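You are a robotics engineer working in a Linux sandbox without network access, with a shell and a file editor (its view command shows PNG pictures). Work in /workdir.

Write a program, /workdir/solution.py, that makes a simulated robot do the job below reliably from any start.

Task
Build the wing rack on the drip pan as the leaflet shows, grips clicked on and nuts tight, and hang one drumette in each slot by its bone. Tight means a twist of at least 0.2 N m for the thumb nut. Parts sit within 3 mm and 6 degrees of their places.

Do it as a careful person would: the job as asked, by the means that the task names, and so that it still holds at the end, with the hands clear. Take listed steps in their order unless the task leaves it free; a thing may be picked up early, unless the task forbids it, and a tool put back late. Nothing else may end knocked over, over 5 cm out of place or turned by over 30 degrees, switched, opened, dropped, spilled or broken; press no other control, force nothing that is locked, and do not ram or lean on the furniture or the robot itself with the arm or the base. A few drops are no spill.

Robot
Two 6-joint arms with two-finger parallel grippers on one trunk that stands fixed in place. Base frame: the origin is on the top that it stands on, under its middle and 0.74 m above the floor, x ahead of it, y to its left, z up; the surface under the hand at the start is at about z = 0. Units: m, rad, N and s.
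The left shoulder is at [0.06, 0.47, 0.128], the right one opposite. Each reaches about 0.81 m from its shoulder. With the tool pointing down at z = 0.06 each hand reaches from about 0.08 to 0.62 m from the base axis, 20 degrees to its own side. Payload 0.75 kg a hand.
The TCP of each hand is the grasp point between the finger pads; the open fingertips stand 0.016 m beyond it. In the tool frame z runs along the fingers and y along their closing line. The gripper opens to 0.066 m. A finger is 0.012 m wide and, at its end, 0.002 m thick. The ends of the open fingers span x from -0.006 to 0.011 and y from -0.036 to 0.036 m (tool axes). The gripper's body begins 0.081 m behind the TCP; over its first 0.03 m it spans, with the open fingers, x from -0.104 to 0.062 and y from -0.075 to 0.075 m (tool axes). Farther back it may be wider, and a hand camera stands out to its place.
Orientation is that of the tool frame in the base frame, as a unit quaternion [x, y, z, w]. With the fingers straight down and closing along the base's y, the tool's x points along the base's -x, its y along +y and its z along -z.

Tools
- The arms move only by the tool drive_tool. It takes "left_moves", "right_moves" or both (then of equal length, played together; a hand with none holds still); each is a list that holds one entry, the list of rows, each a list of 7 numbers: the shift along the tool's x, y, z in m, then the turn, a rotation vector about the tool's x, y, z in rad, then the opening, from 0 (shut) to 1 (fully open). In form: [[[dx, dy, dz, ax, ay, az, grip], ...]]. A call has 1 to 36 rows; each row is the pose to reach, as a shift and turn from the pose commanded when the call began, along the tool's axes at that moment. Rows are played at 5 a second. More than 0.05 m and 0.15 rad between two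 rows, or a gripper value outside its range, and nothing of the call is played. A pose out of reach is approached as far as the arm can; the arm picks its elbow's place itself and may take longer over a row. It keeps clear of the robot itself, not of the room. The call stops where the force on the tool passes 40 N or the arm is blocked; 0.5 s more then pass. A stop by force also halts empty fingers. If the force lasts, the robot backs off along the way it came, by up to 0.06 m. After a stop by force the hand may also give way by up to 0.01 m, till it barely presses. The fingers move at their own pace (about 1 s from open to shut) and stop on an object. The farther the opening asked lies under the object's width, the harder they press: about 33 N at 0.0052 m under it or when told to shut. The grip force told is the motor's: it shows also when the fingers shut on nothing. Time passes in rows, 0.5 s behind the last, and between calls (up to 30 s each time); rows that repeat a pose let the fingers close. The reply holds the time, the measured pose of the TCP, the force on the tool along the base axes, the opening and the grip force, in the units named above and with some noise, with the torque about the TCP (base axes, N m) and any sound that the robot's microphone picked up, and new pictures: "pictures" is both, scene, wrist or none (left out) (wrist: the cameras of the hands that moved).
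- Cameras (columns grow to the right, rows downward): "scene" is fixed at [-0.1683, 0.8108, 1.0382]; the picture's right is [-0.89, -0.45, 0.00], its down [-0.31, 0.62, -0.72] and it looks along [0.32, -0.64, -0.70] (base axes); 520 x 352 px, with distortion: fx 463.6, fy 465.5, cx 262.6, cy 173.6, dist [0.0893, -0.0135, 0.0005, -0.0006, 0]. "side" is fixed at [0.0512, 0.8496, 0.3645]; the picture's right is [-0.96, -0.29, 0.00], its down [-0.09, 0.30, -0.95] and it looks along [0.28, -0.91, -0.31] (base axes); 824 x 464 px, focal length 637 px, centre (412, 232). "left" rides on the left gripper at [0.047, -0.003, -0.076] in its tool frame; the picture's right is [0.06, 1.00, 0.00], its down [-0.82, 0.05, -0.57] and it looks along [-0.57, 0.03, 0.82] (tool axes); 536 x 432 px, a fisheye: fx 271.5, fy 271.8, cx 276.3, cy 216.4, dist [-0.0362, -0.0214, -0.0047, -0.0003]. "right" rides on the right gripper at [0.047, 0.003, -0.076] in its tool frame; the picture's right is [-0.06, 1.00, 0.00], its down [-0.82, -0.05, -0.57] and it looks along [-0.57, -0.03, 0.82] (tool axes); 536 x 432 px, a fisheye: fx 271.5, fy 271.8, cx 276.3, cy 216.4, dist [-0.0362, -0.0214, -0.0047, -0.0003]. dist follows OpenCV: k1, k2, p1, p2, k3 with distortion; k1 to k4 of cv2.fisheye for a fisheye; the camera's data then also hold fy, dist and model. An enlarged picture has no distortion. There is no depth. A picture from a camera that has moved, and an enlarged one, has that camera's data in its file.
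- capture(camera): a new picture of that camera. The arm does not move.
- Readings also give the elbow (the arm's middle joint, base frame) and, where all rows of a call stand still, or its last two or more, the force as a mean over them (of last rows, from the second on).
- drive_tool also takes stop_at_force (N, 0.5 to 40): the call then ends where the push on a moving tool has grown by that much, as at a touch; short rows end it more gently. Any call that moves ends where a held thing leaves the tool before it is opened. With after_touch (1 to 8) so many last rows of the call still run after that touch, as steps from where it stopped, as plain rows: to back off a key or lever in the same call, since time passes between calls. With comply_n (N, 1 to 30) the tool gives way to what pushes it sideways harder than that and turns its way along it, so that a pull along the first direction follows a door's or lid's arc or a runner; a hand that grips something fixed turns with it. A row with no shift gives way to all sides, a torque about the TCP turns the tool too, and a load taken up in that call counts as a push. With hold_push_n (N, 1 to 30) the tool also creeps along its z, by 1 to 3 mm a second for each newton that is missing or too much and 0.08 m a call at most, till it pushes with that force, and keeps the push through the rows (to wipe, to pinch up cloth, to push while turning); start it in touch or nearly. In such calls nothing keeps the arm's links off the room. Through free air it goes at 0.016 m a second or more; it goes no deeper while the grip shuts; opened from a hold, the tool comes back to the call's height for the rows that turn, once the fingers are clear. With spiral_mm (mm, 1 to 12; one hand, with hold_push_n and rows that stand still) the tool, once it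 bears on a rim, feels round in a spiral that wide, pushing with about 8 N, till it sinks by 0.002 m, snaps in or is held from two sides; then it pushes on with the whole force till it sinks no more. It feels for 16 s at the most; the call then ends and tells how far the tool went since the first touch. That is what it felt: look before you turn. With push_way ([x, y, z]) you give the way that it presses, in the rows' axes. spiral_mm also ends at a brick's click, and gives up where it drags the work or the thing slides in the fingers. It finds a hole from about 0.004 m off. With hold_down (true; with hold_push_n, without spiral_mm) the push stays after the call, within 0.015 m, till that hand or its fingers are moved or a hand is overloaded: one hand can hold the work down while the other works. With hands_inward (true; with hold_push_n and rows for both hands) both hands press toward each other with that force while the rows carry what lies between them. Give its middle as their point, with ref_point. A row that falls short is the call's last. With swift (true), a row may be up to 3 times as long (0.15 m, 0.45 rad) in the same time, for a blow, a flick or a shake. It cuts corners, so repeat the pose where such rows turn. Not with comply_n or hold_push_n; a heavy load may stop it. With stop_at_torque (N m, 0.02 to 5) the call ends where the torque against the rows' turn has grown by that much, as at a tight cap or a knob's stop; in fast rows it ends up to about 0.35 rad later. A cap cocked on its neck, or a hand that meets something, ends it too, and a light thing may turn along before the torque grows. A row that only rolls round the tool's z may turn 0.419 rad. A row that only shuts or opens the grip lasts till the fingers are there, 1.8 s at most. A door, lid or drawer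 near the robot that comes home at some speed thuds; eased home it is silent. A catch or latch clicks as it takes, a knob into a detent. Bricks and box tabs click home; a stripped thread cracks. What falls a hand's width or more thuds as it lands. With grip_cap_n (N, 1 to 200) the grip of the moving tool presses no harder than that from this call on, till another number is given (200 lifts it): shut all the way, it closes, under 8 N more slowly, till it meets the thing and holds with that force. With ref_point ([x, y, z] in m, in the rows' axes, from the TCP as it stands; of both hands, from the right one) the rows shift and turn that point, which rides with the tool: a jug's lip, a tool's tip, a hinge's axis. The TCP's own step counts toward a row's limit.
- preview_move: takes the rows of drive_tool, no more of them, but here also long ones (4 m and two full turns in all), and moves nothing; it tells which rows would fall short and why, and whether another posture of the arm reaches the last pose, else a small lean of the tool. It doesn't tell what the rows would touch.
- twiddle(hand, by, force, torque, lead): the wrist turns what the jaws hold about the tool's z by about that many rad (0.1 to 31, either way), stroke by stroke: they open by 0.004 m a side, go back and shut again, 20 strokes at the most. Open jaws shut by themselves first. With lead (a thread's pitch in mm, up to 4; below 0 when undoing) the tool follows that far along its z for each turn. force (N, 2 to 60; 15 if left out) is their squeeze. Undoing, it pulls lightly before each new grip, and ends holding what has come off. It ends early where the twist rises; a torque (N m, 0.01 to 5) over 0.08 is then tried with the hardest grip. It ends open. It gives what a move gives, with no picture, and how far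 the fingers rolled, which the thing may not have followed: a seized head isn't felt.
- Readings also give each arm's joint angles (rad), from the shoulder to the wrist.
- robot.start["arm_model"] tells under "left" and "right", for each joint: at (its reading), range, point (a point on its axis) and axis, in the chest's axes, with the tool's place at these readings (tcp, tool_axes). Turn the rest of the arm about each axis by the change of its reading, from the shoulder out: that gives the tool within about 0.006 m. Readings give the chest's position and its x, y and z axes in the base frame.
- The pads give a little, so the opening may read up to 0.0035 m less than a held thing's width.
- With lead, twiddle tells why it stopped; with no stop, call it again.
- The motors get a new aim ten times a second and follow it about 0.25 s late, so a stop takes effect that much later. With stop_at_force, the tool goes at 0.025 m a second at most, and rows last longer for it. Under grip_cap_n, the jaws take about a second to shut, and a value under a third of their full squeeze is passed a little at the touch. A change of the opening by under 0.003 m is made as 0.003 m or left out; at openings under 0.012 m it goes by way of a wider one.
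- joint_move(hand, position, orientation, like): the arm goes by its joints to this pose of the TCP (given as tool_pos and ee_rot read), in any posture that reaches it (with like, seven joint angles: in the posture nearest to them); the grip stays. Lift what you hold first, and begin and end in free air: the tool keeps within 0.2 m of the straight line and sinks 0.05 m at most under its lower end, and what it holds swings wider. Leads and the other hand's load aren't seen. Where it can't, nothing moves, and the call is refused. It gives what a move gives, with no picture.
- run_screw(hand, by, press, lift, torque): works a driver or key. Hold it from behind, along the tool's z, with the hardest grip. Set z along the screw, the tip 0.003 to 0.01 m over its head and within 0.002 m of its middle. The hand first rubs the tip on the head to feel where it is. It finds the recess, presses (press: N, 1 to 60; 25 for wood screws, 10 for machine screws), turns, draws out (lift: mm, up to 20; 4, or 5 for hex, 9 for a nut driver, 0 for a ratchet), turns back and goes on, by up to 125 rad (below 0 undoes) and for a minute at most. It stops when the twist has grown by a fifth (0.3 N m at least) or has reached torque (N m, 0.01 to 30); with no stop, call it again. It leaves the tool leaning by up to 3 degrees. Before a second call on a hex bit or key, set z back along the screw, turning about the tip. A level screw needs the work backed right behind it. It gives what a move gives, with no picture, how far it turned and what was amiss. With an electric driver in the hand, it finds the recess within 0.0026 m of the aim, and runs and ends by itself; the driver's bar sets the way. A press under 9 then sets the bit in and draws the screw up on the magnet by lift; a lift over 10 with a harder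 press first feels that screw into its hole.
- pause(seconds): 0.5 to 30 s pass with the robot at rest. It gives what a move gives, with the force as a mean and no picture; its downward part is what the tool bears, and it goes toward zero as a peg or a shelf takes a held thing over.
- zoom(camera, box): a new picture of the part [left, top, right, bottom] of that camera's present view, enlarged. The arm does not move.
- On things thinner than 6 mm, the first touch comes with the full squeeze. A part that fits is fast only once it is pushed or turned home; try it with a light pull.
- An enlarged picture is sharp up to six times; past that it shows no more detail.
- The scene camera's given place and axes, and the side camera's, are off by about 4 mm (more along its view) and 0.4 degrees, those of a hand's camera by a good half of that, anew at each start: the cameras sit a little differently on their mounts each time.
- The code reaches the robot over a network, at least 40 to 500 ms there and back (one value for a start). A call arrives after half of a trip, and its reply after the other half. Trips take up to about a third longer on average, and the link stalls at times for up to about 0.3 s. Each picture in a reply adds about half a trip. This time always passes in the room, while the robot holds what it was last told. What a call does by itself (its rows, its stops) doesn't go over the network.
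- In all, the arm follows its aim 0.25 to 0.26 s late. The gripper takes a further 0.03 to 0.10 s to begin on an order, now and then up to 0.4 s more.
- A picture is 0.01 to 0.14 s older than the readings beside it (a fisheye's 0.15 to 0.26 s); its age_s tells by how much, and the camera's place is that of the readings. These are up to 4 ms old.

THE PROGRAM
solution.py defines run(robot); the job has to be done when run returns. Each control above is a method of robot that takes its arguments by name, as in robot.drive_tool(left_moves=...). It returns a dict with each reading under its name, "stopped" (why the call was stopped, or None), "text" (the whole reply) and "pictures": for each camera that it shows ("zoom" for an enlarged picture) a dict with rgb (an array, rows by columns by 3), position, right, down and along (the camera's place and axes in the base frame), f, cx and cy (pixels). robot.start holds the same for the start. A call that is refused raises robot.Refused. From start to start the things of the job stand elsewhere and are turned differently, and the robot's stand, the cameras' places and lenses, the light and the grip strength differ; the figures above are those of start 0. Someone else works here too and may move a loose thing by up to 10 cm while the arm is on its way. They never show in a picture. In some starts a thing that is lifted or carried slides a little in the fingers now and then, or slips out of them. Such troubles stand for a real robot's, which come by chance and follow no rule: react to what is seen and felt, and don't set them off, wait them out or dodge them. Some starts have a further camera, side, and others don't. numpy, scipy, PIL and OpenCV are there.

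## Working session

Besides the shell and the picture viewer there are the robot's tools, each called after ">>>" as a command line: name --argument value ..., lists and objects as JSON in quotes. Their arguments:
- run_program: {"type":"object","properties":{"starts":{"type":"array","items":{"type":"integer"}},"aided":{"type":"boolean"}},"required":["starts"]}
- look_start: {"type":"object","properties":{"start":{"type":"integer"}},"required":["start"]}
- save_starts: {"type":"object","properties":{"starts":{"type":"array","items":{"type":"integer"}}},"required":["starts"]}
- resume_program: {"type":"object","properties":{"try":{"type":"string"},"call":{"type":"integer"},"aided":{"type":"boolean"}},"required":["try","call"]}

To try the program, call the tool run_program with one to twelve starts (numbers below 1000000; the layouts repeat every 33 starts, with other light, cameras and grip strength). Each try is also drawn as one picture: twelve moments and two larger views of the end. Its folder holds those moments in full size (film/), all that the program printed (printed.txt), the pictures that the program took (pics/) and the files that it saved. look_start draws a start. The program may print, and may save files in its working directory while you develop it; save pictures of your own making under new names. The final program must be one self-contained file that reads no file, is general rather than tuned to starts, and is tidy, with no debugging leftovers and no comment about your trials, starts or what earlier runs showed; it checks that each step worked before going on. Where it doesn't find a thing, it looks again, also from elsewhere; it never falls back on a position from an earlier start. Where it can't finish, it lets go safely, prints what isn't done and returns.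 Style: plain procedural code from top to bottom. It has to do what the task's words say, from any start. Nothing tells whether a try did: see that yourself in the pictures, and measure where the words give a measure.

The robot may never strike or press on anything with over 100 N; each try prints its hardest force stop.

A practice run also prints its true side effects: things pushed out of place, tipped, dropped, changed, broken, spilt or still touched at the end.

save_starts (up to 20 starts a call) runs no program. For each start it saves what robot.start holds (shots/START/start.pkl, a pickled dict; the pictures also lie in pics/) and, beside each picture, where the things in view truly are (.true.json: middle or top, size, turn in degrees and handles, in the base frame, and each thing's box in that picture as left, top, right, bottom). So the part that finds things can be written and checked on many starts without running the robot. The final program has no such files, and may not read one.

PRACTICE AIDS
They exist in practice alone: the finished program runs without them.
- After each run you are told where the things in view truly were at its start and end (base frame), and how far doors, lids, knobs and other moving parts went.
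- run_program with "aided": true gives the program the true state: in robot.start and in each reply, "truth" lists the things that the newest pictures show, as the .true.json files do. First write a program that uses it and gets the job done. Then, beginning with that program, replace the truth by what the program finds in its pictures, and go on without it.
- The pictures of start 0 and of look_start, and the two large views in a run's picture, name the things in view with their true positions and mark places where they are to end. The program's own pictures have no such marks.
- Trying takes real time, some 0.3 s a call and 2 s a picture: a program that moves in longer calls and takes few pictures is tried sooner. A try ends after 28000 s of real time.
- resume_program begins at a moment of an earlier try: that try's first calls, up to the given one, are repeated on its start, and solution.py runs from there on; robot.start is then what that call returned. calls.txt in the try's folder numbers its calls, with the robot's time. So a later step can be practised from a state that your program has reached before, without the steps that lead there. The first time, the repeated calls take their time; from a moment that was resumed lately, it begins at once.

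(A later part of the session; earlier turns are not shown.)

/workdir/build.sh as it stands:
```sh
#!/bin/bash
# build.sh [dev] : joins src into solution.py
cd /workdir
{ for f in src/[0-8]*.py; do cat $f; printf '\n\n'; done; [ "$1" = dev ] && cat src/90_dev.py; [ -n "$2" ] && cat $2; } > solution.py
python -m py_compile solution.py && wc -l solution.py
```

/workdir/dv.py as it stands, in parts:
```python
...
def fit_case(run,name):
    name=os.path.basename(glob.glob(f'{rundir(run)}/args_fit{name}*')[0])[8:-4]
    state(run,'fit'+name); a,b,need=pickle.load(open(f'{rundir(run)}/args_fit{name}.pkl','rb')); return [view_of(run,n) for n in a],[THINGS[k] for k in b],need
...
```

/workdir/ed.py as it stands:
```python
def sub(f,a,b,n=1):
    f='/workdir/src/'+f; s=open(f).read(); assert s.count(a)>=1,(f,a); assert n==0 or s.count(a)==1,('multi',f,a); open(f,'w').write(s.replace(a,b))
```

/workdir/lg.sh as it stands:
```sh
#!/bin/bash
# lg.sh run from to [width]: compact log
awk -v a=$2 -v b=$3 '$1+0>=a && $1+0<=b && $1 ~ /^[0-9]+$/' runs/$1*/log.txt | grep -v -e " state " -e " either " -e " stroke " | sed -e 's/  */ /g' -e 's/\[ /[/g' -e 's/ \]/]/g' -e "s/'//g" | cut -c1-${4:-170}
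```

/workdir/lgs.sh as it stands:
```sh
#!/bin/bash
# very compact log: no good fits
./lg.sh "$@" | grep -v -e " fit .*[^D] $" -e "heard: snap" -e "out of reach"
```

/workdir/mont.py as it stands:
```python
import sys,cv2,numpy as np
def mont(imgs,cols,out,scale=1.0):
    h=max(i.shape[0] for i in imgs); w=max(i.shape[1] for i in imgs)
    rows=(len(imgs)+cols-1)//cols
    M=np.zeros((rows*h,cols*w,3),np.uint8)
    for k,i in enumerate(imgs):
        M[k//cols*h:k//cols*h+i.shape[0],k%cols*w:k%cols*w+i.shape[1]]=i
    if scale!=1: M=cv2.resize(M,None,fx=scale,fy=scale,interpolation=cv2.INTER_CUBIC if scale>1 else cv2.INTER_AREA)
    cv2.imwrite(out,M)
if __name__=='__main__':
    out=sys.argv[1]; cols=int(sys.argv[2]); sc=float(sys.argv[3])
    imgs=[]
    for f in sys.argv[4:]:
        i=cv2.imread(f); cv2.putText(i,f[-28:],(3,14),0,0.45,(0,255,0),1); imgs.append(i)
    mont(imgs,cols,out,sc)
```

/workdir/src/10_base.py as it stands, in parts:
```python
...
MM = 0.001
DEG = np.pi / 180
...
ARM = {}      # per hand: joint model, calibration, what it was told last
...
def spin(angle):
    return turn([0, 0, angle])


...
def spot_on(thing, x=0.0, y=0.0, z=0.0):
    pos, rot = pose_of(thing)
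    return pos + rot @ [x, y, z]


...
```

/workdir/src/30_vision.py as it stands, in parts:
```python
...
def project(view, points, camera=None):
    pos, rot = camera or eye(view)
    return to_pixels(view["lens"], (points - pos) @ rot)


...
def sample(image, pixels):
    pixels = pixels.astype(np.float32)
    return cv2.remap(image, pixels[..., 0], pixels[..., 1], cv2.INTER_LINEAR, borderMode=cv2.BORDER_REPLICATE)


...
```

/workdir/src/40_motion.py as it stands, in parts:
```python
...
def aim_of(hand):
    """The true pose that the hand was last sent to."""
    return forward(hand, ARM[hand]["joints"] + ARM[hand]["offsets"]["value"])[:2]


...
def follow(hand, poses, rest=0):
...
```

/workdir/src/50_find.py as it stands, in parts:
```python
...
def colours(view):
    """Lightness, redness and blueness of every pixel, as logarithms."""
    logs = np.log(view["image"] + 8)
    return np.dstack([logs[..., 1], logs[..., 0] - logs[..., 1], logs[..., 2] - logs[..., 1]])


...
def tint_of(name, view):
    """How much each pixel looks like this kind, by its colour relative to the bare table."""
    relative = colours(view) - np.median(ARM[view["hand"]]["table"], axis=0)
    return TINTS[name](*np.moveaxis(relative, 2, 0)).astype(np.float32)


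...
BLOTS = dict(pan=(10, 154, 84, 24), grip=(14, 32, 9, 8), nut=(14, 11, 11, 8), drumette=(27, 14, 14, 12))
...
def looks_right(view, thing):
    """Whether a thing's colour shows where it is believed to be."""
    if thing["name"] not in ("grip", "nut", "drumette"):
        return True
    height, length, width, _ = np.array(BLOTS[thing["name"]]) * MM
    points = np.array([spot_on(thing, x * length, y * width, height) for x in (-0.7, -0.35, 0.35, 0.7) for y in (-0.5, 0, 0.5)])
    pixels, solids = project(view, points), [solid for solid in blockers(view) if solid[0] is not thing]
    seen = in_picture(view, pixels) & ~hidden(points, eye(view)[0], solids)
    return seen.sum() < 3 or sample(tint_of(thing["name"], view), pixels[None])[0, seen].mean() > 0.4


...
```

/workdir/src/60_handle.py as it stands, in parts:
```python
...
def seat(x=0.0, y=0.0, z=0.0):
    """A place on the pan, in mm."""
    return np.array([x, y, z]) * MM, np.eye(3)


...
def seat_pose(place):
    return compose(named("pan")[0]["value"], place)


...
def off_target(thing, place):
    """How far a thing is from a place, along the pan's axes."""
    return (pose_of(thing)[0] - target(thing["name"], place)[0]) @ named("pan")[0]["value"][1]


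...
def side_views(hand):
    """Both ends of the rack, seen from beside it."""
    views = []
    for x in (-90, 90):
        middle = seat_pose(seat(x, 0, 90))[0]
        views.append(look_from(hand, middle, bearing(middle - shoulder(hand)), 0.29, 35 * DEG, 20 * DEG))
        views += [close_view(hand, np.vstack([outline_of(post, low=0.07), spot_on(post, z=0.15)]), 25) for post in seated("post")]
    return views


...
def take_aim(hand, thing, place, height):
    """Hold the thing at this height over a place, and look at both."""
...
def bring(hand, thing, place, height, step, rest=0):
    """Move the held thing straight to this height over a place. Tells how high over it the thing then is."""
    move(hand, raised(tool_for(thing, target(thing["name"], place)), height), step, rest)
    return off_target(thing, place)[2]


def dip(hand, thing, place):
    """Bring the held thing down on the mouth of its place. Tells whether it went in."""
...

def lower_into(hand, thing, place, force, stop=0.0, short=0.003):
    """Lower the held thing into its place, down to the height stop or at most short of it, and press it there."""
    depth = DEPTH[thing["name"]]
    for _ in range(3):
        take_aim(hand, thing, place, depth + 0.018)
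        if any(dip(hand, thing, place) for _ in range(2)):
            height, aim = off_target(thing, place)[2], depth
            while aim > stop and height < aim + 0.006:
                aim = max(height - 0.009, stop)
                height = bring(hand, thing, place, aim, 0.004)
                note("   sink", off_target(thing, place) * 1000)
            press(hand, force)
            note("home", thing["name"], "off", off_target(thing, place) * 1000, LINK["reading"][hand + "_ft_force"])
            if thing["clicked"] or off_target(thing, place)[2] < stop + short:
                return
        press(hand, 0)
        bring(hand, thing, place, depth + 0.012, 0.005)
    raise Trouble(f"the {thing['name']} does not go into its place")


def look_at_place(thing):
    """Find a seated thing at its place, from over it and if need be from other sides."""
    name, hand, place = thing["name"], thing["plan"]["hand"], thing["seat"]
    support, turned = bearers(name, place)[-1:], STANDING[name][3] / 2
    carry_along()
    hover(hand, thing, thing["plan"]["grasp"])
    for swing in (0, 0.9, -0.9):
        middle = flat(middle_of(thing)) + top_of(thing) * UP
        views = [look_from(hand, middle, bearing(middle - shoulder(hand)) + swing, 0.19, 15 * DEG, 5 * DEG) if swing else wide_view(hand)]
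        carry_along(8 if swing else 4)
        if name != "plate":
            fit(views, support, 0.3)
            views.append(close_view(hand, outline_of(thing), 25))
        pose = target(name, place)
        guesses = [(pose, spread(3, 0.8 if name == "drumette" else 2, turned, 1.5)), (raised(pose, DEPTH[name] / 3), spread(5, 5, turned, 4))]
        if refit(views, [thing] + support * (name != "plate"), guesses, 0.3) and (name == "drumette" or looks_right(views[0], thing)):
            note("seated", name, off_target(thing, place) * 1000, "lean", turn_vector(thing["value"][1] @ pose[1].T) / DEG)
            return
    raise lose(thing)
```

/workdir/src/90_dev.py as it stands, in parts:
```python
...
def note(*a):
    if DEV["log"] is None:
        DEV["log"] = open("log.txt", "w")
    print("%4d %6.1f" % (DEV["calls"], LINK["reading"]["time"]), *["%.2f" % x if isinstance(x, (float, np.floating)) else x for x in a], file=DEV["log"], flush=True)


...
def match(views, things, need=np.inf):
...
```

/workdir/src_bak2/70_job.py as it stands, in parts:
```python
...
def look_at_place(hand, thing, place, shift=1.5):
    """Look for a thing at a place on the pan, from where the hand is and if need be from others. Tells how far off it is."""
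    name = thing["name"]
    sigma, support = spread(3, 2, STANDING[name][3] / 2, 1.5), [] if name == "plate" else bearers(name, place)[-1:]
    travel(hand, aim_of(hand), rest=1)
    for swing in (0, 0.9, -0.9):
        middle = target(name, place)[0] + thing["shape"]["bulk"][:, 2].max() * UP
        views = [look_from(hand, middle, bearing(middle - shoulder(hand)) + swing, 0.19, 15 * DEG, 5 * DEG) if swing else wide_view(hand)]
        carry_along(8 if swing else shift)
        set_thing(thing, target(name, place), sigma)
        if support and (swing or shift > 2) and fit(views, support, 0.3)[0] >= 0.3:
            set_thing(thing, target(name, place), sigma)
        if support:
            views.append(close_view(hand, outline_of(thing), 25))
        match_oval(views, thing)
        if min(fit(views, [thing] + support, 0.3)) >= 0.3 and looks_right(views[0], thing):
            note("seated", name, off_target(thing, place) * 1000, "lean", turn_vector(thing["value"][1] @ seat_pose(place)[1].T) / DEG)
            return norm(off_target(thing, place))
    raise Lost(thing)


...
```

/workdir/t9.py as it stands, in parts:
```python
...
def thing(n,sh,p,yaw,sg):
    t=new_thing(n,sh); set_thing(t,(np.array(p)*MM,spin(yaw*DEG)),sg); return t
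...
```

View /workdir/runs/036_start132/film.png

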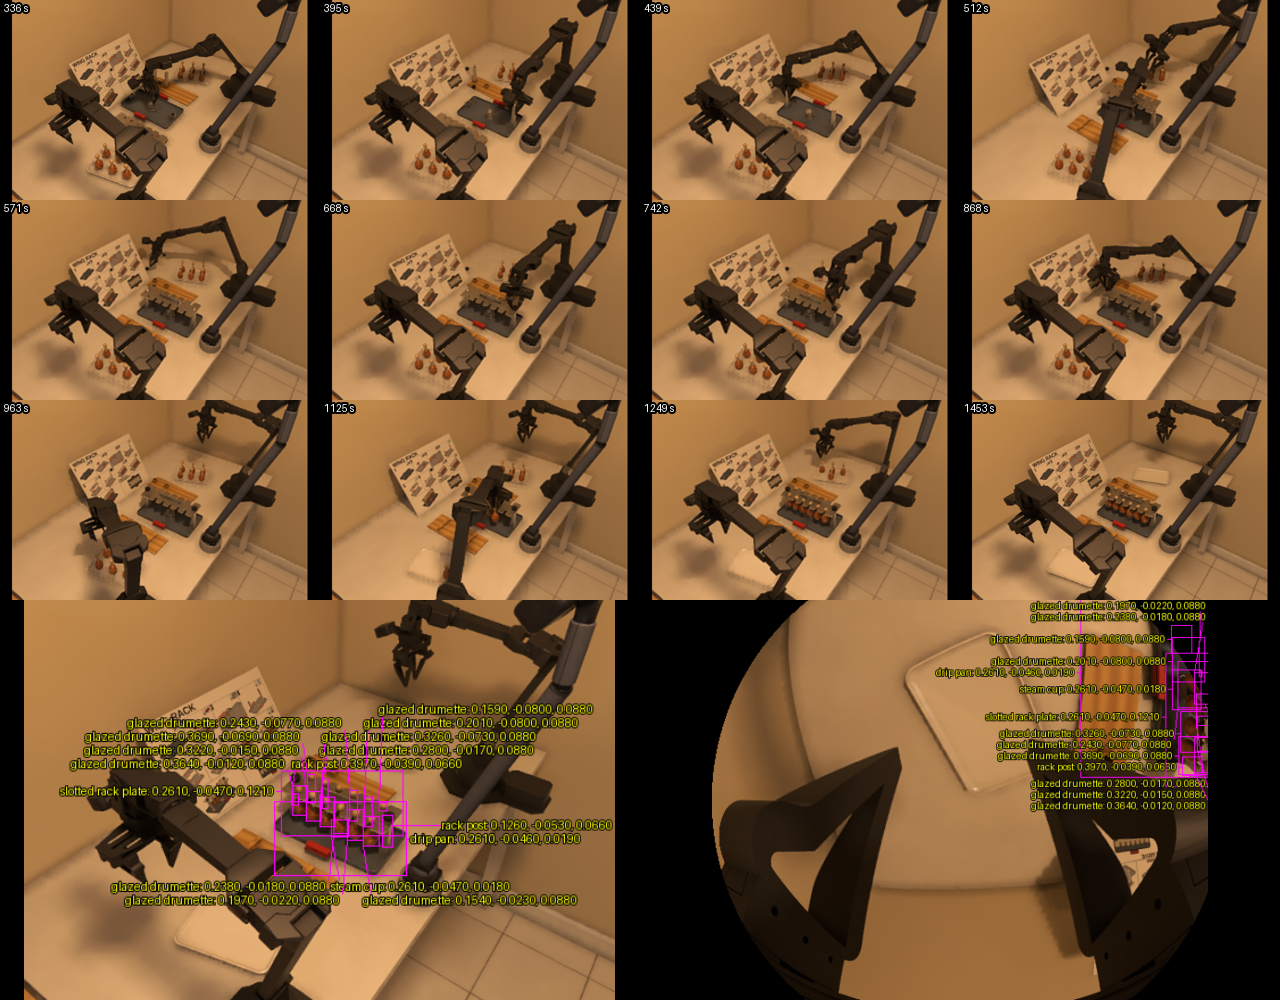

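```bash
cd /workdir; ./lgs.sh 036_start132 0 460 190
```

```text
 162 336.2 STEP drawing the pan into reach
 162 336.2 working place [255. -45.2 0.] -0.04 14.74 from [368.3 -40.2 0.1] -0.04
 178 357.0 take pan miss [0.4 0.1 1.2] width 55.20 force 33.00 moved [0.1 -0.2 -1.]
 178 357.0 slide [-113.1 -5.1 0.] 0.02
 179 361.9 slide [-13.1 2.4 0.] 1.19
 180 363.6 slide [-1.7 0.9 0.] 0.57
 180 363.6 slide [-1.7 0.9 0.] 0.57
 185 370.8 STEP post 1
 185 370.8 plan post right cost 0.20 open 34.00 tool [1.8 -0.1 -9.8] [-0.1 1.7 -9.8] from [410.2 -235.9 8.9] to [-136. 0. 4.]
 187 374.3 best post 0 of 2 first 0.54 37 top [(0, 0.54, 37), (1, 0.54, 31)]
 191 381.2 take post miss [0.5 0.5 1.1] width 14.90 force 33.00 moved [-0.7 -0.9 -2.1]
 195 390.3 best post 0 of 2 first 0.60 56 top [(0, 0.6, 56), (1, 0.6, 49)]
 197 395.0 enter post miss [0.2 -0.1 1.3] off [-0.9 -0.4 26.5] depth 34.00 turn [0.1 0.1 0.]
 198 396.3 sink [-0.7 -0.2 17.5]
 199 397.6 sink [-0.7 0.1 8.3]
 200 398.9 sink [-0.8 0. -0.1]
 201 400.6 home post off [-0.8 0.1 -0.3] [-1.2, 1.5, 16.0]
 207 407.9 best post 0 of 2 first 0.60 89 top [(0, 0.6, 89), (1, 0.59, 72)]
 207 407.9 seated post [0.5 0.2 -3.] lean [-0.7 -0.3 -1.]
 207 407.9 STEP post 2
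 207 407.9 plan post right cost 0.24 open 34.00 tool [1.8 -0. -9.8] [-0.1 1.7 -9.9] from [499.5 -239.8 9.2] to [136. 0. 4.]
 209 413.1 best post 0 of 2 first 0.50 32 top [(0, 0.5, 32), (1, 0.5, 28)]
 214 421.2 take post miss [-0.4 0. 0.6] width 15.10 force 32.90 moved [0.2 0.2 -0.9]
 218 429.6 best post 0 of 2 first 0.66 71 top [(0, 0.66, 71), (1, 0.66, 64)]
 221 435.3 enter post miss [-0.2 -0.2 1.8] off [-1.5 -0.8 25.3] depth 34.00 turn [-0. 0.5 -0.]
 222 436.6 sink [-1. 0.1 18.4]
 223 437.7 sink [-1.1 -0.2 11.8]
 224 438.8 sink [-1.1 -0.2 4.7]
 225 439.9 sink [-1.5 -0.1 0.9]
 226 441.6 home post off [-0.9 -0.3 0.5] [-2.0, 2.0, 14.2]
 232 448.9 best post 0 of 2 first 0.57 76 top [(0, 0.57, 76), (1, 0.58, 67)]
 232 448.9 seated post [-0.2 0.9 -0.3] lean [0.3 0.1 0.5]
 232 448.9 STEP plate
 232 448.9 plan plate left cost 1.54 open 24.00 tool [3.4 0. -9.4] [3.4 0.1 -9.4] from [315.2 143.6 20.4] to [0. 0. 110.]
 235 457.6 best plate 0 of 2 first 0.65 117 top [(0, 0.65, 117), (1, 0.65, 106)]
 241 465.9 take plate miss [-0.1 0.6 -0.1] width 5.70 force 33.10 moved [-0.8 0.8 -0.2]
 252 480.3 best plate 0 of 2 first 0.49 317 top [(0, 0.49, 317), (1, 0.49, 266)]
 257 490.6 enter plate miss [-0.3 0.3 -2.] off [-0.2 -0.4 13.3] depth 18.00 turn [-0.2 0.3 0.2]
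 258 491.7 sink [-0.6 -1.3 10.2]
 259 492.6 sink [-0.6 -2.1 10.4]
 260 493.9 home plate off [-5.1 -0.1 6.] [0.8, 1.8, -1.1]
 272 504.2 best plate 0 of 2 first 0.50 328 top [(0, 0.5, 328), (1, 0.51, 289)]
 277 514.1 enter plate miss [-0.1 0. -1.5] off [1. 0.7 13.1] depth 18.00 turn [0.5 -0. 0.]
 278 515.2 sink [0.7 0.8 10.1]
 279 516.1 sink [0.6 0.4 10.1]
 280 517.4 home plate off [-1.5 -0.2 9.9] [2.3, -4.4, 7.3]
 292 527.6 best plate 1 of 2 first 0.39 181 top [(1, 0.51, 293), (0, 0.39, 181)]
 297 538.2 enter plate miss [-0.1 0.4 1.3] off [0. 0.1 8.3] depth 18.00 turn [0.1 0.2 0.1]
 298 539.5 sink [0.7 -0.6 0.8]
 299 540.8 home plate off [-0.8 1.7 1.] [1.1, 1.2, 0.4]
 305 549.8 best plate 0 of 2 first 0.60 97 top [(0, 0.6, 97), (1, 0.6, 85)]
 305 549.8 seated plate [0.2 0.1 1.1] lean [0.4 0.2 0.3]
 305 549.8 STEP nut 1
 310 562.5 best nut 0 of 27 first 0.46 43 top [(0, 0.46, 43), (1, 0.46, 34), (26, 0.35, 15)]
 310 562.5 inspected nut [465. -186. 9.3] lean [0.1 -0.1 0.] low 9.28
 314 574.9 best nut 0 of 27 first 0.48 46 top [(0, 0.48, 46), (1, 0.47, 36), (26, 0.36, 18)]
 314 574.9 inspected nut [624.7 -323.9 2.3] lean [0.3 -0.3 0.] low 2.26
 314 574.9 plan nut right cost 0.84 open 42.00 tool [0. 0. -10.] [0. -0. -10.] from [465.1 -185.9 9.3] to [-136. 0. 114.]
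 316 583.2 best nut 0 of 2 first 0.47 21 top [(0, 0.47, 21), (1, 0.47, 17)]
 320 589.2 take nut miss [0.3 -0.3 1.] width 25.00 force 32.90 moved [-0.8 -0.2 -1.9]
 324 597.8 best nut 0 of 2 first 0.57 43 top [(0, 0.57, 43), (1, 0.57, 38)]
 327 603.6 enter nut miss [0.2 -0. 1.4] off [-0.4 -1.2 7.2] depth 14.00 turn [0.1 0.2 -0.2]
 328 604.5 sink [-0.4 -0.8 6.3]
 329 605.6 home nut off [-0.4 -0.8 6.3] [0.4, 0.1, 5.6]
 381 700.2 best nut 0 of 2 first 0.58 57 top [(0, 0.58, 57), (1, 0.58, 50)]
 381 700.2 seated nut [0.6 0.2 1.2] lean [-0.2 0.1 0.]
 385 707.4 take nut miss [-0.4 0.5 0.6] width 25.20 force 32.90 moved [0.4 -1.2 -2.4]
 395 736.0 * drive_tool stopped in row 18 (right hand): the torque grew by the amount asked; the commanded pose is now the measured one stopped in row 18 (right hand): the torque grew by the
 401 742.2 best nut 0 of 2 first 0.60 59 top [(0, 0.6, 59), (1, 0.6, 53)]
 401 742.2 seated nut [0.6 0.9 0.] lean [0. -0.4 -0.]
 409 753.5 take nut miss [0.4 -0.1 0.9] width 24.80 force 33.90 moved [-0.4 -0. -1.4]
 413 759.2 twists [32. 38. 42.] friction 0.02 24.80
 416 763.5 STEP nut 2
 416 763.5 plan nut right cost 4.49 open 42.00 tool [0.1 0.1 -10.] [0. -0.1 -10.] from [624.8 -323.9 2.3] to [136. 0. 114.]
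 418 769.9 best nut 0 of 2 first 0.51 25 top [(0, 0.51, 25), (1, 0.53, 23)]
 429 783.5 take nut miss [-1.4 -0.5 -0.4] width 25.20 force 32.60 moved [0.1 0.2 2.5]
 433 791.3 best nut 0 of 2 first 0.60 44 top [(0, 0.6, 44), (1, 0.6, 39)]
 436 796.8 enter nut miss [0.3 0.3 0.1] off [-0. 0.1 6.4] depth 14.00 turn [-0.1 0.1 0.1]
 437 797.7 sink [-0.2 -0.1 6.4]
 438 798.8 home nut off [-0.4 -0.3 6.3] [-0.1, -2.3, -1.3]
```

```bash
cd /workdir && ./lgs.sh 036_start132 439 900 150 | grep -v -e " best drum" -e " plan " | cut -c1-140; tail -2 runs/036_start132/log.txt; awk '{print $4}' runs/036_start132/calls.txt | sort | uniq -c
```

```text
 484 885.9 best nut 0 of 2 first 0.54 50 top [(0, 0.54, 50), (1, 0.54, 44)]
 484 885.9 seated nut [0.4 0.4 1.] lean [-0.1 -0.3 0.]
 487 891.5 take nut miss [-0.5 -0.4 -0.6] width 24.80 force 33.00 moved [-0.1 -0.4 1.1]
 501 927.9 * drive_tool stopped in row 4 (right hand): the torque grew by the amount asked; the commanded pose is now the measured one stopp
 507 935.1 best nut 0 of 2 first 0.60 61 top [(0, 0.6, 61), (1, 0.6, 53)]
 507 935.1 seated nut [-0.1 0.2 0.7] lean [0.1 -0.4 -0.]
 513 944.0 take nut miss [0. 0.5 0.1] width 24.80 force 32.80 moved [-0.8 -1.1 -0.1]
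 519 952.9 twists [21. 28. 33. 39. 41.] friction 0.04 24.80
 522 957.2 STEP left drumette 1
 529 969.7 take drumette miss [-0.1 0.8 1.] width 16.60 force 32.90 moved [0.2 -0.5 -2.3]
 538 983.7 hang in [-1.2 1. 10.9] [-2.1, 5.1, -0.9]
 541 988.0 hang down [-0.1 -0.2 5.6] room -5.20 [2.5, -5.0, -0.2]
 546 992.9 seated drumette [-1. -0.2 0.6] lean [0.1 0.2 -1.]
 546 992.9 STEP left drumette 2
 552 1004.2 take drumette miss [-0.1 -0.7 0.1] width 16.40 force 33.00 moved [-0.3 0.2 -1.4]
 562 1019.3 hang in [-0.2 0.1 10.2] [-2.5, 5.5, -2.3]
 565 1023.8 hang down [-1. 0.6 4.] room -3.55 [0.7, -1.4, -0.5]
 570 1028.6 seated drumette [-0.4 0.1 -0.6] lean [0.1 -0.3 2.6]
 570 1028.6 STEP left drumette 3
 577 1041.0 take drumette miss [-0.8 0.2 1.3] width 16.60 force 33.30 moved [-0.2 -0.5 -1.9]
 587 1056.0 hang in [-0.3 -0.4 10.] [-2.0, 4.8, -1.4]
 588 1058.3 hang down [0.6 -1.7 7.4] room -4.14 [0.1, 0.2, 1.4]
 593 1063.1 seated drumette [0.9 -0.9 -1.5] lean [-0.2 -0.3 1.1]
 593 1063.1 STEP left drumette 4
 601 1077.0 take drumette miss [-0.3 -0.1 0.2] width 16.60 force 32.90 moved [-0.1 0.6 -1.]
 611 1092.6 hang in [0.9 0.4 10.8] [-2.5, 5.4, -2.3]
 612 1095.0 hang down [1.1 -0.5 1.9] room -1.42 [1.9, -5.6, -0.2]
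 617 1099.7 seated drumette [0.1 0.4 1.] lean [0.2 0. -0.2]
 617 1099.7 STEP left drumette 5
 623 1111.3 take drumette miss [-0.7 -0.2 0.9] width 16.40 force 33.70 moved [-0.1 -0.4 -1.2]
 633 1127.6 hang in [-0.3 1.6 9.9] [-1.0, 5.7, -1.3]
 635 1130.8 hang down [0.6 -0.2 4.9] room -4.98 [-2.3, 7.6, -0.8]
 640 1135.4 seated drumette [0.4 0.4 0.7] lean [0.5 -0.3 -0.5]
 640 1135.4 STEP left drumette 6
 646 1146.8 take drumette miss [-0.6 0.3 -0.2] width 16.40 force 33.40 moved [0.4 -0.2 -0.1]
 656 1162.3 hang in [-0.6 0.1 10.2] [-1.0, 4.0, -1.1]
 658 1165.7 hang down [0.7 -0.5 4.] room -2.52 [0.8, 0.3, 0.1]
 663 1170.4 seated drumette [0.1 -0.7 0.7] lean [0.2 -0. 0.7]
 663 1170.4 STEP right drumette 1
 669 1184.0 take drumette miss [-0.7 -0.3 0.6] width 16.20 force 32.80 moved [0.5 0.7 -1.]
 679 1199.0 hang in [-0.4 -0.9 10.2] [-2.3, -2.6, -0.5]
 683 1204.6 hang down [0.7 0.2 3.7] room -3.11 [-2.7, -1.3, -0.3]
 688 1209.3 seated drumette [1.6 -0.1 1.6] lean [-0.2 -0.7 -2.2]
 688 1209.3 STEP right drumette 2
 695 1222.0 take drumette miss [-0.7 0.4 -1.4] width 16.40 force 33.00 moved [0.2 0.7 1.9]
 704 1236.1 hang in [1. -0.7 10.6] [-2.8, -4.3, -2.1]
 706 1239.8 hang down [0.3 -0.8 1.3] room -1.10 [0.6, 0.1, 3.5]
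 711 1244.5 seated drumette [1.1 -0.3 1.7] lean [0. -0.6 0.1]
 711 1244.5 STEP right drumette 3
 716 1254.8 take drumette miss [-0.2 0.7 -0.4] width 16.40 force 33.30 moved [0.5 -1.6 -0.1]
 726 1270.4 hang in [-0.3 -0.6 9.2] [-0.8, -3.4, -1.3]
 727 1272.9 hang down [0.1 0.5 7.1] room -3.70 [-1.7, -2.4, 3.3]
 732 1277.8 seated drumette [0.9 -0.5 2.] lean [-0.4 -0.1 -2.]
 732 1277.8 STEP right drumette 4
 734 1283.1 TROUBLE a drumette is not where it was
 745 1299.2 take drumette miss [-0.2 0.1 0.4] width 16.40 force 32.90 moved [-0.1 -0.1 -0.7]
 755 1314.6 hang in [0.8 -0.8 9.] [-1.5, -4.4, -1.1]
 756 1316.7 hang down [0.5 0.2 6.7] room -4.18 [-0.6, -1.5, 2.5]
 761 1321.6 seated drumette [0.1 -0. 0.7] lean [0. 1. 17.5]
 761 1321.6 STEP right drumette 5
 766 1332.2 take drumette miss [0.5 -0.2 0.1] width 16.40 force 33.30 moved [-1.5 0.1 -1.4]
 776 1348.2 hang in [0.3 1.2 9.5] [-1.1, -4.2, -0.7]
 778 1351.5 hang down [0.4 0.4 6.2] room -4.11 [0.0, 0.6, 1.7]
 783 1356.4 seated drumette [1.7 -0.8 1.9] lean [-0.1 -0.8 -2.1]
 783 1356.4 STEP right drumette 6
 791 1370.2 take drumette miss [-0.1 0.5 1.4] width 16.40 force 33.30 moved [0.2 -0.3 -1.7]
 801 1386.2 hang in [1.1 0.1 8.6] [-0.8, -5.2, -0.8]
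 802 1388.4 hang down [0.3 0.5 6.1] room -5.29 [-0.9, -3.7, 0.3]
 807 1393.1 seated drumette [0.1 0. 1.1] lean [-0.1 0.9 2.8]
 807 1393.1 STEP last look at left drumette 1
 811 1401.8 seated drumette [-1. -0.7 -0.3] lean [0.5 0.4 -4.2]
 811 1401.8 STEP last look at left drumette 2
 814 1405.0 seated drumette [-0.9 0.1 0.5] lean [0.3 -0.1 1.5]
 814 1405.0 STEP last look at left drumette 3
 817 1408.4 seated drumette [0.5 0.1 1.4] lean [0.1 -0.5 -0.2]
 817 1408.4 STEP last look at left drumette 4
 820 1412.4 seated drumette [-0.9 -0.7 -0.6] lean [-0.4 1.3 7.5]
 820 1412.4 STEP last look at left drumette 5
 823 1415.8 seated drumette [0.3 -1.2 -0.9] lean [0.2 0.4 8.]
 823 1415.8 STEP last look at left drumette 6
 826 1419.5 seated drumette [-0.1 -2.2 -0.5] lean [-0.6 0.3 -0.8]
 826 1419.5 STEP last look at right drumette 1
 830 1428.1 seated drumette [1.6 -0. 1.3] lean [-0.1 -0.7 -1.4]
 830 1428.1 STEP last look at right drumette 2
 833 1431.5 seated drumette [0.8 -0.7 1.6] lean [-0.1 -0.3 0.2]
 833 1431.5 STEP last look at right drumette 3
 836 1435.3 seated drumette [1.1 -0.2 2.1] lean [-0.2 -0.1 -1.9]
 836 1435.3 STEP last look at right drumette 4
 839 1438.6 seated drumette [0.7 -0.5 1.9] lean [-0.1 0.3 -5.7]
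 839 1438.6 STEP last look at right drumette 5
 842 1442.5 seated drumette [1.3 -1.1 1.6] lean [-0.4 -0.5 -0.8]
 842 1442.5 STEP last look at right drumette 6
 845 1446.3 seated drumette [-0. -0.2 1.2] lean [-0.2 1. 2.2]
 847 1453.2 end real 2342.63 cpu 79.98 rss 275
 847 1453.2 end real 2342.63 cpu 79.98 rss 275
 847 1453.2 state end
    105 capture
    630 drive_tool
      4 joint_move
      2 pause
    106 zoom
```

```bash
cd /workdir && free -m; ./lg.sh 036_start132 232 306 230 | grep -v best; ./lg.sh 036_start132 732 745 200; cat fv.py
```

```text
               total        used        free      shared  buff/cache   available
Mem:            3984         344        3366          13         508        3640
Swap:              0           0           0
 232 448.9 fit 012_12 post 0.57 d[-0.5 1. -0.1] r[0.3 0.1 0.5] pan 0.61 d[-0.2 0.2 0.] r[-0. -0.1 -0.1] 
 232 448.9 seated post [-0.2 0.9 -0.3] lean [0.3 0.1 0.5]
 232 448.9 STEP plate
 232 448.9 plan plate left cost 1.54 open 24.00 tool [3.4 0. -9.4] [3.4 0.1 -9.4] from [315.2 143.6 20.4] to [0. 0. 110.]
 235 457.6 fit 013_13 plate 0.65 d[0.1 0.4 -0.1] r[-0.2 -0. 0.1] 
 241 465.9 take plate miss [-0.1 0.6 -0.1] width 5.70 force 33.10 moved [-0.8 0.8 -0.2]
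 252 480.3 fit 020_14 pan 0.64 d[0.1 0. 0.1] r[-0. -0. 0.1] 
 252 480.3 fit 020_15 plate 0.49 d[-0.7 0.2 0.1] r[0.4 -0.5 -0.1] post 0.59 d[0.3 -0. -0.4] r[-0.9 0.7 -0.1] post 0.68 d[0.4 -0. 0.] r[-0.2 -0.1 1.3] pan 0.64 d[0.2 -0.2 0.] r[-0. 0. -0.] 
 257 490.6 enter plate miss [-0.3 0.3 -2.] off [-0.2 -0.4 13.3] depth 18.00 turn [-0.2 0.3 0.2]
 258 491.7 sink [-0.6 -1.3 10.2]
 259 492.6 sink [-0.6 -2.1 10.4]
 260 493.9 home plate off [-5.1 -0.1 6.] [0.8, 1.8, -1.1]
 272 504.2 fit 027_16 pan 0.64 d[-0.5 -0. 0.] r[-0. -0. 0.] 
 272 504.2 fit 027_17 plate 0.49 d[-0.6 -0.1 0.5] r[0.2 -2.7 0.2] post 0.52 d[0.4 -0. -0.1] r[-0.3 0.3 -0.1] post 0.68 d[0.4 0.2 -0.] r[-0.2 0. 0.9] pan 0.65 d[0.2 0. 0.] r[-0. -0. -0.] 
 277 514.1 enter plate miss [-0.1 0. -1.5] off [1. 0.7 13.1] depth 18.00 turn [0.5 -0. 0.]
 278 515.2 sink [0.7 0.8 10.1]
 279 516.1 sink [0.6 0.4 10.1]
 280 517.4 home plate off [-1.5 -0.2 9.9] [2.3, -4.4, 7.3]
 292 527.6 fit 034_18 pan 0.60 d[-0.1 -1.2 0.1] r[0. -0. -0.4] 
 292 527.6 fit 034_19 plate 0.51 d[-0. 0. 0.] r[0. -0. -0.] post 0.51 d[0.2 1.6 -0.3] r[-0.3 0.2 0.3] post 0.69 d[0.2 -0.3 -0.] r[-0.3 -0.1 1.5] pan 0.64 d[0.2 0.6 0.] r[-0. -0. 0.4] 
 297 538.2 enter plate miss [-0.1 0.4 1.3] off [0. 0.1 8.3] depth 18.00 turn [0.1 0.2 0.1]
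 298 539.5 sink [0.7 -0.6 0.8]
 299 540.8 home plate off [-0.8 1.7 1.] [1.1, 1.2, 0.4]
 305 549.8 fit 035_20 plate 0.60 d[0.2 0.1 1.1] r[0.4 0.2 0.3] 
 305 549.8 seated plate [0.2 0.1 1.1] lean [0.4 0.2 0.3]
 305 549.8 STEP nut 1
 732 1277.8 best drumette 0 of 2 first 0.58 40 top [(0, 0.58, 40), (1, 0.59, 37)]
 732 1277.8 fit 116_99 drumette 0.58 d[0.9 -0.4 1.8] r[-0.4 -0.1 -2.] plate 0.70 d[-0.1 0.1 -0.3] r[-0. 0. 0.] 
 732 1277.8 seated drumette [0.9 -0.5 2.] lean [-0.4 -0.1 -2.]
 732 1277.8 STEP right drumette 4
 732 1277.8 plan drumette right cost 0.19 open 38.00 tool [1.7 -0.1 -9.9] [-0.1 1.7 -9.9] from [363.5 -457.1 5.9] to [-21. -29.7 45.7]
 734 1283.1 best drumette 0 of 2 first 0.37 9 top [(0, 0.37, 9), (1, 0.33, 3)]
 734 1283.1 fit 117_100 drumette 0.32 d[0.2 0.2 0.2] r[0.1 -0.3 -23.7] 
 734 1283.1 TROUBLE a drumette is not where it was
 739 1289.7 fit 119_101 drumette 0.55 d[3.9 0. 0.8] r[1.3 -0.3 -4.3] 
 739 1289.7 plan drumette right cost 0.20 open 38.00 tool [1.5 0.8 -9.9] [-0.1 1.7 -9.9] from [339.9 -400.3 5.] to [-21. -29.7 45.7]
 741 1292.8 best drumette 0 of 2 first 0.44 15 top [(0, 0.44, 15), (1, 0.39, 9)]
 741 1292.8 fit 120_102 drumette 0.44 d[-1.1 0.5 3.5] r[0.3 0.3 11.1] 
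 745 1299.2 take drumette miss [-0.2 0.1 0.4] width 16.40 force 32.90 moved [-0.1 -0.1 -0.7]
import sys,glob,cv2
from mont import mont
# fv.py run cols scale name...   (montage of the fit overlays)
run=glob.glob(f'/workdir/runs/{sys.argv[1]}*')[0]
fs=[f for n in sys.argv[4:] for f in sorted(glob.glob(f'{run}/fit_{n}*.jpg'))]
def sq(I):
    s=536/max(I.shape[:2]); return cv2.resize(I,None,fx=s,fy=s) if s!=1 else I
mont([sq(cv2.imread(f)) for f in fs],int(sys.argv[2]),'/workdir/v/a.png',float(sys.argv[3])); print([f.split('/')[-1] for f in fs])
```

```bash
cd /workdir && python fv.py 036_start132 4 0.62 020_15 && cp v/a.png v/b.png && python fv.py 036_start132 4 0.6 117_100 119_101 120_102
```

```text
['fit_020_15_014.jpg', 'fit_020_15_015.jpg', 'fit_020_15_016.jpg', 'fit_020_15_017.jpg', 'fit_020_15_018.jpg', 'fit_020_15_019.jpg', 'fit_020_15_020.jpg']
['fit_117_100_117.jpg', 'fit_119_101_118.jpg', 'fit_119_101_119.jpg', 'fit_120_102_120.jpg']
```

View /workdir/v/b.png

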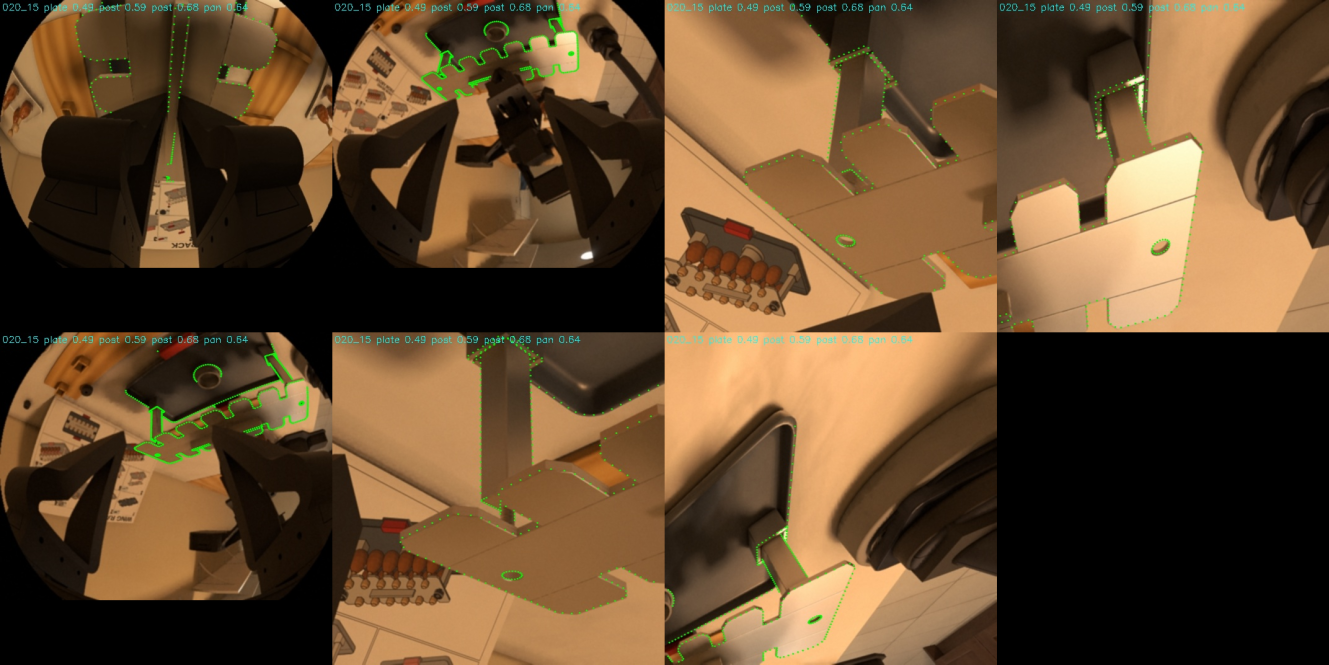

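View /workdir/v/a.png

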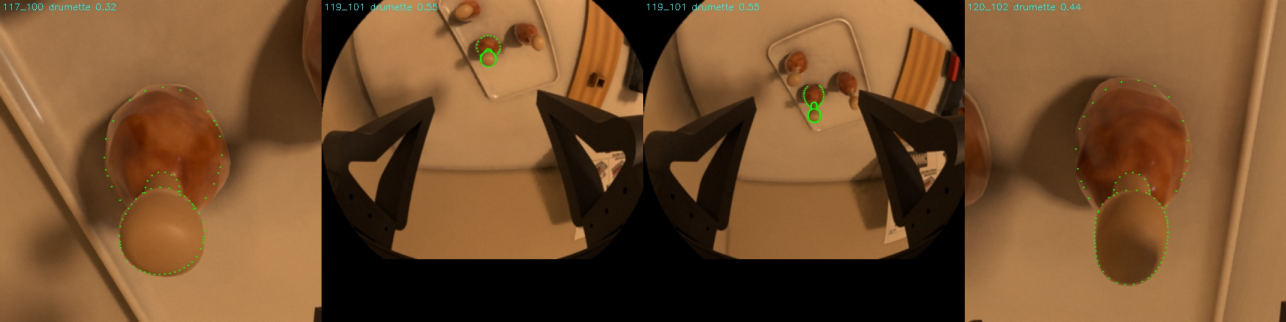

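```bash
cd /workdir && cat > t72.py <<'EOF'
from dv import *
for name in ('117_100','120_102'):
    views,things,need=fit_case('036_start132',name); t=things[0]; print(match(views,things,need)[0]['share']); view=views[0]
    for h in (27,20,12):
        height, length, width, _ = np.array(BLOTS[t["name"]]) * MM
        points = np.array([spot_on(t, x * length, y * width, h*MM) for x in (-0.7, -0.35, 0.35, 0.7) for y in (-0.5, 0, 0.5)])
        px=project(view,points)
        print(h,sample(tint_of('drumette',view),px[None])[0])
    rel=colours(view)-np.median(ARM[view['hand']]['table'],axis=0); s=sample(rel,px[None])[0]; print(s[:,1],s[:,1]+s[:,2])
EOF
python t72.py; grep -h -e "enter plate" -e "home plate" runs/0[12]*/log.txt runs/030*/log.txt runs/031*/log.txt 2>/dev/null | cut -c1-150 | tail -30
```

```text
0.35951987770920574
27 [1.   1.   0.01 0.   0.05 0.   0.67 0.09 0.2  0.99 0.   0.  ]
20 [0.92 1.   1.   0.   0.9  0.   0.47 0.45 0.4  0.67 0.09 0.  ]
12 [0.81 0.9  0.82 0.3  0.9  1.   0.99 0.06 1.   0.35 0.26 0.  ]
[0.32 0.34 0.32 0.42 0.34 0.36 0.45 0.43 0.39 0.44 0.25 0.19] [ 0.08  0.03  0.09 -0.2  -0.09 -0.09 -0.09 -0.24  0.14 -0.2  -0.13 -0.09]
0.43749390953704925
27 [1.   1.   1.   0.82 0.61 1.   0.79 0.12 0.5  0.98 0.   0.  ]
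20 [0.99 1.   1.   0.82 1.   1.   1.   0.6  1.   0.58 0.06 0.  ]
12 [1.   1.   1.   1.   1.   1.   1.   0.36 1.   0.77 0.14 0.  ]
[0.36 0.42 0.43 0.42 0.41 0.44 0.43 0.43 0.48 0.46 0.23 0.18] [ 0.07  0.03  0.02  0.01  0.01 -0.04 -0.06 -0.2   0.02 -0.13 -0.14 -0.11]
 342  555.8 enter plate miss [ 0.1 -0.   1.8] off [-0.4  1.5 20. ] depth 18.00
 351  566.1 enter plate miss [-0.1 -0.2  1.7] off [-0.5  1.7 12.1] depth 18.00
 353  568.4 home plate off [-1.3 -0.2 11.6] [2.6, -4.2, 9.7]
 364  581.1 enter plate miss [ 0.2 -0.4 -0.8] off [ 0.1 -0.3 19.7] depth 18.00
 375  593.5 enter plate miss [ 0.3 -0.2  0. ] off [-0.8  0.3 19.7] depth 18.00
 350  564.2 enter plate miss [-0.2 -0.4 -0.3] off [-0.8 -1.  20.5] depth 18.00 turn [-1.3 -0.1  0.1]
 373  588.1 enter plate miss [-5.6 -2.7  2. ] off [ 4.4  1.6 19.6] depth 18.00 turn [-0.7 -0.4  0.6]
 396  613.0 enter plate miss [-4.6 -1.1 -0.3] off [ 1.5  0.7 20. ] depth 18.00 turn [-1.1 -0.6  0.9]
 419  637.2 enter plate miss [-7.  -2.5  1.9] off [ 5.8  0.4 19.8] depth 18.00 turn [-1.2 -0.7  0.4]
 352  566.9 enter plate miss [-22.1  -9.3   1.9] off [20.7  6.3 18.5] depth 18.00 turn [-1.5  0.8  3. ]
 364  580.9 enter plate miss [-22.2  -9.8   0.7] off [19.7  6.8 18.8] depth 18.00 turn [-1.8  1.4  3.1]
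 387  605.9 enter plate miss [-24.1  -8.3   0.8] off [22.2  5.8 19.9] depth 18.00 turn [-1.7  0.9  2.9]
 399  619.7 enter plate miss [-22.5 -10.    0.7] off [19.8  7.6 19. ] depth 18.00 turn [-1.5  1.   3.1]
 422  644.6 enter plate miss [-21.8  -8.1   1.1] off [19.1  6.7 19.4] depth 18.00 turn [-1.6  0.8  3.1]
 434  658.7 enter plate miss [-21.7  -9.3   1.1] off [18.4  8.7 19.1] depth 18.00 turn [-0.8  1.2  2.9]
 457  683.1 enter plate miss [-22.3  -9.5  -1.2] off [21.6  5.4 17.9] depth 18.00 turn [-2.3  0.5  2.6]
 469  696.9 enter plate miss [-23.4 -10.2   1.7] off [21.5  6.  18. ] depth 18.00 turn [-2.   0.8  3. ]
 350  564.5 enter plate miss [ 0.1 -0.4 -1. ] off [-4.   0.3 11.4] depth 18.00 turn [ 0.1  1.  -0.2]
 352  566.8 home plate off [-3.8 -1.1  1.4] [1.8, -5.3, 3.9]
 250  439.8 enter plate miss [0.5 0.  2. ] off [ 0.3 -1.3 12.8] depth 18.00 turn [-0.4 -0.3 -0. ]
 252  442.1 home plate off [ 0.4 -0.7  0.8] [0.4, 0.3, 8.8]
 285  496.8 enter plate miss [0.3 0.2 1.2] off [ 0.8 -0.1 14.7] depth 18.00 turn [-0.2 -0.5  0.1]
 287  499.4 home plate off [0.1 0.4 1.1] [-0.2, 0.4, 5.3]
 261  455.9 enter plate miss [0.2 0.  0.1] off [-0.1  0.  12.5] depth 18.00 turn [-0.3 -0.1  0. ]
 263  458.4 home plate off [-0.3 -0.1  0.7] [0.5, -0.9, 6.1]
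```

```bash
cd /workdir && cat > e1.py <<'EOF'
from ed import sub
sub('50_find.py','if thing["name"] not in ("grip", "nut", "drumette"):','if thing["name"] not in ("grip", "nut"):')
sub('60_handle.py','''and (name == "drumette" or looks_right(views[0], thing)):''','''and looks_right(views[0], thing):''')
sub('60_handle.py','''        take_aim(hand, thing, place, depth + 0.018)
        if any(dip(hand, thing, place) for _ in range(2)):
            height, aim = off_target(thing, place)[2], depth
            while aim > stop and height < aim + 0.006:
                aim = max(height - 0.009, stop)
                height = bring(hand, thing, place, aim, 0.004)
                note("   sink", off_target(thing, place) * 1000)
''','''        take_aim(hand, thing, place, depth + (0.055 if thing["name"] == "plate" else 0.018))
        if any(dip(hand, thing, place) for _ in range(2)):
            if not sink(hand, thing, place, stop):
                jiggle(hand)
                note("   jiggled", off_target(thing, place) * 1000)
                sink(hand, thing, place, stop)
''')
sub('60_handle.py','''def lower_into(''','''def sink(hand, thing, place, stop):
    """Lower the held thing step by step to the height stop, as long as it follows. Tells whether it did."""
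    height, aim = off_target(thing, place)[2], np.inf
    while aim > stop:
        aim = max(height - 0.009, stop)
        height = bring(hand, thing, place, aim, 0.004)
        note("   sink", off_target(thing, place) * 1000)
        if height > aim + 0.006:
            return False
    return True


def jiggle(hand):
    """Shake the hand gently, so that what it holds finds its way past an edge."""
    pos, rot = aim_of(hand)
    phases = np.linspace(0, 4 * np.pi, 25)
    follow(hand, [(pos + [2 * MM * np.sin(phase / 2), 0, 0], spin(2.5 * DEG * np.sin(phase)) @ rot) for phase in phases], rest=1)


def lower_into(''')
sub('60_handle.py','middle = seat_pose(seat(x, 0, 90))[0]','middle = seat_pose(seat(x, 0, 110))[0]')
sub('60_handle.py','spot_on(post, z=0.15)]), 25)','spot_on(post, z=0.185)]), 25)')
EOF
python e1.py; ./build.sh dev
```

```text
2417 solution.py
```

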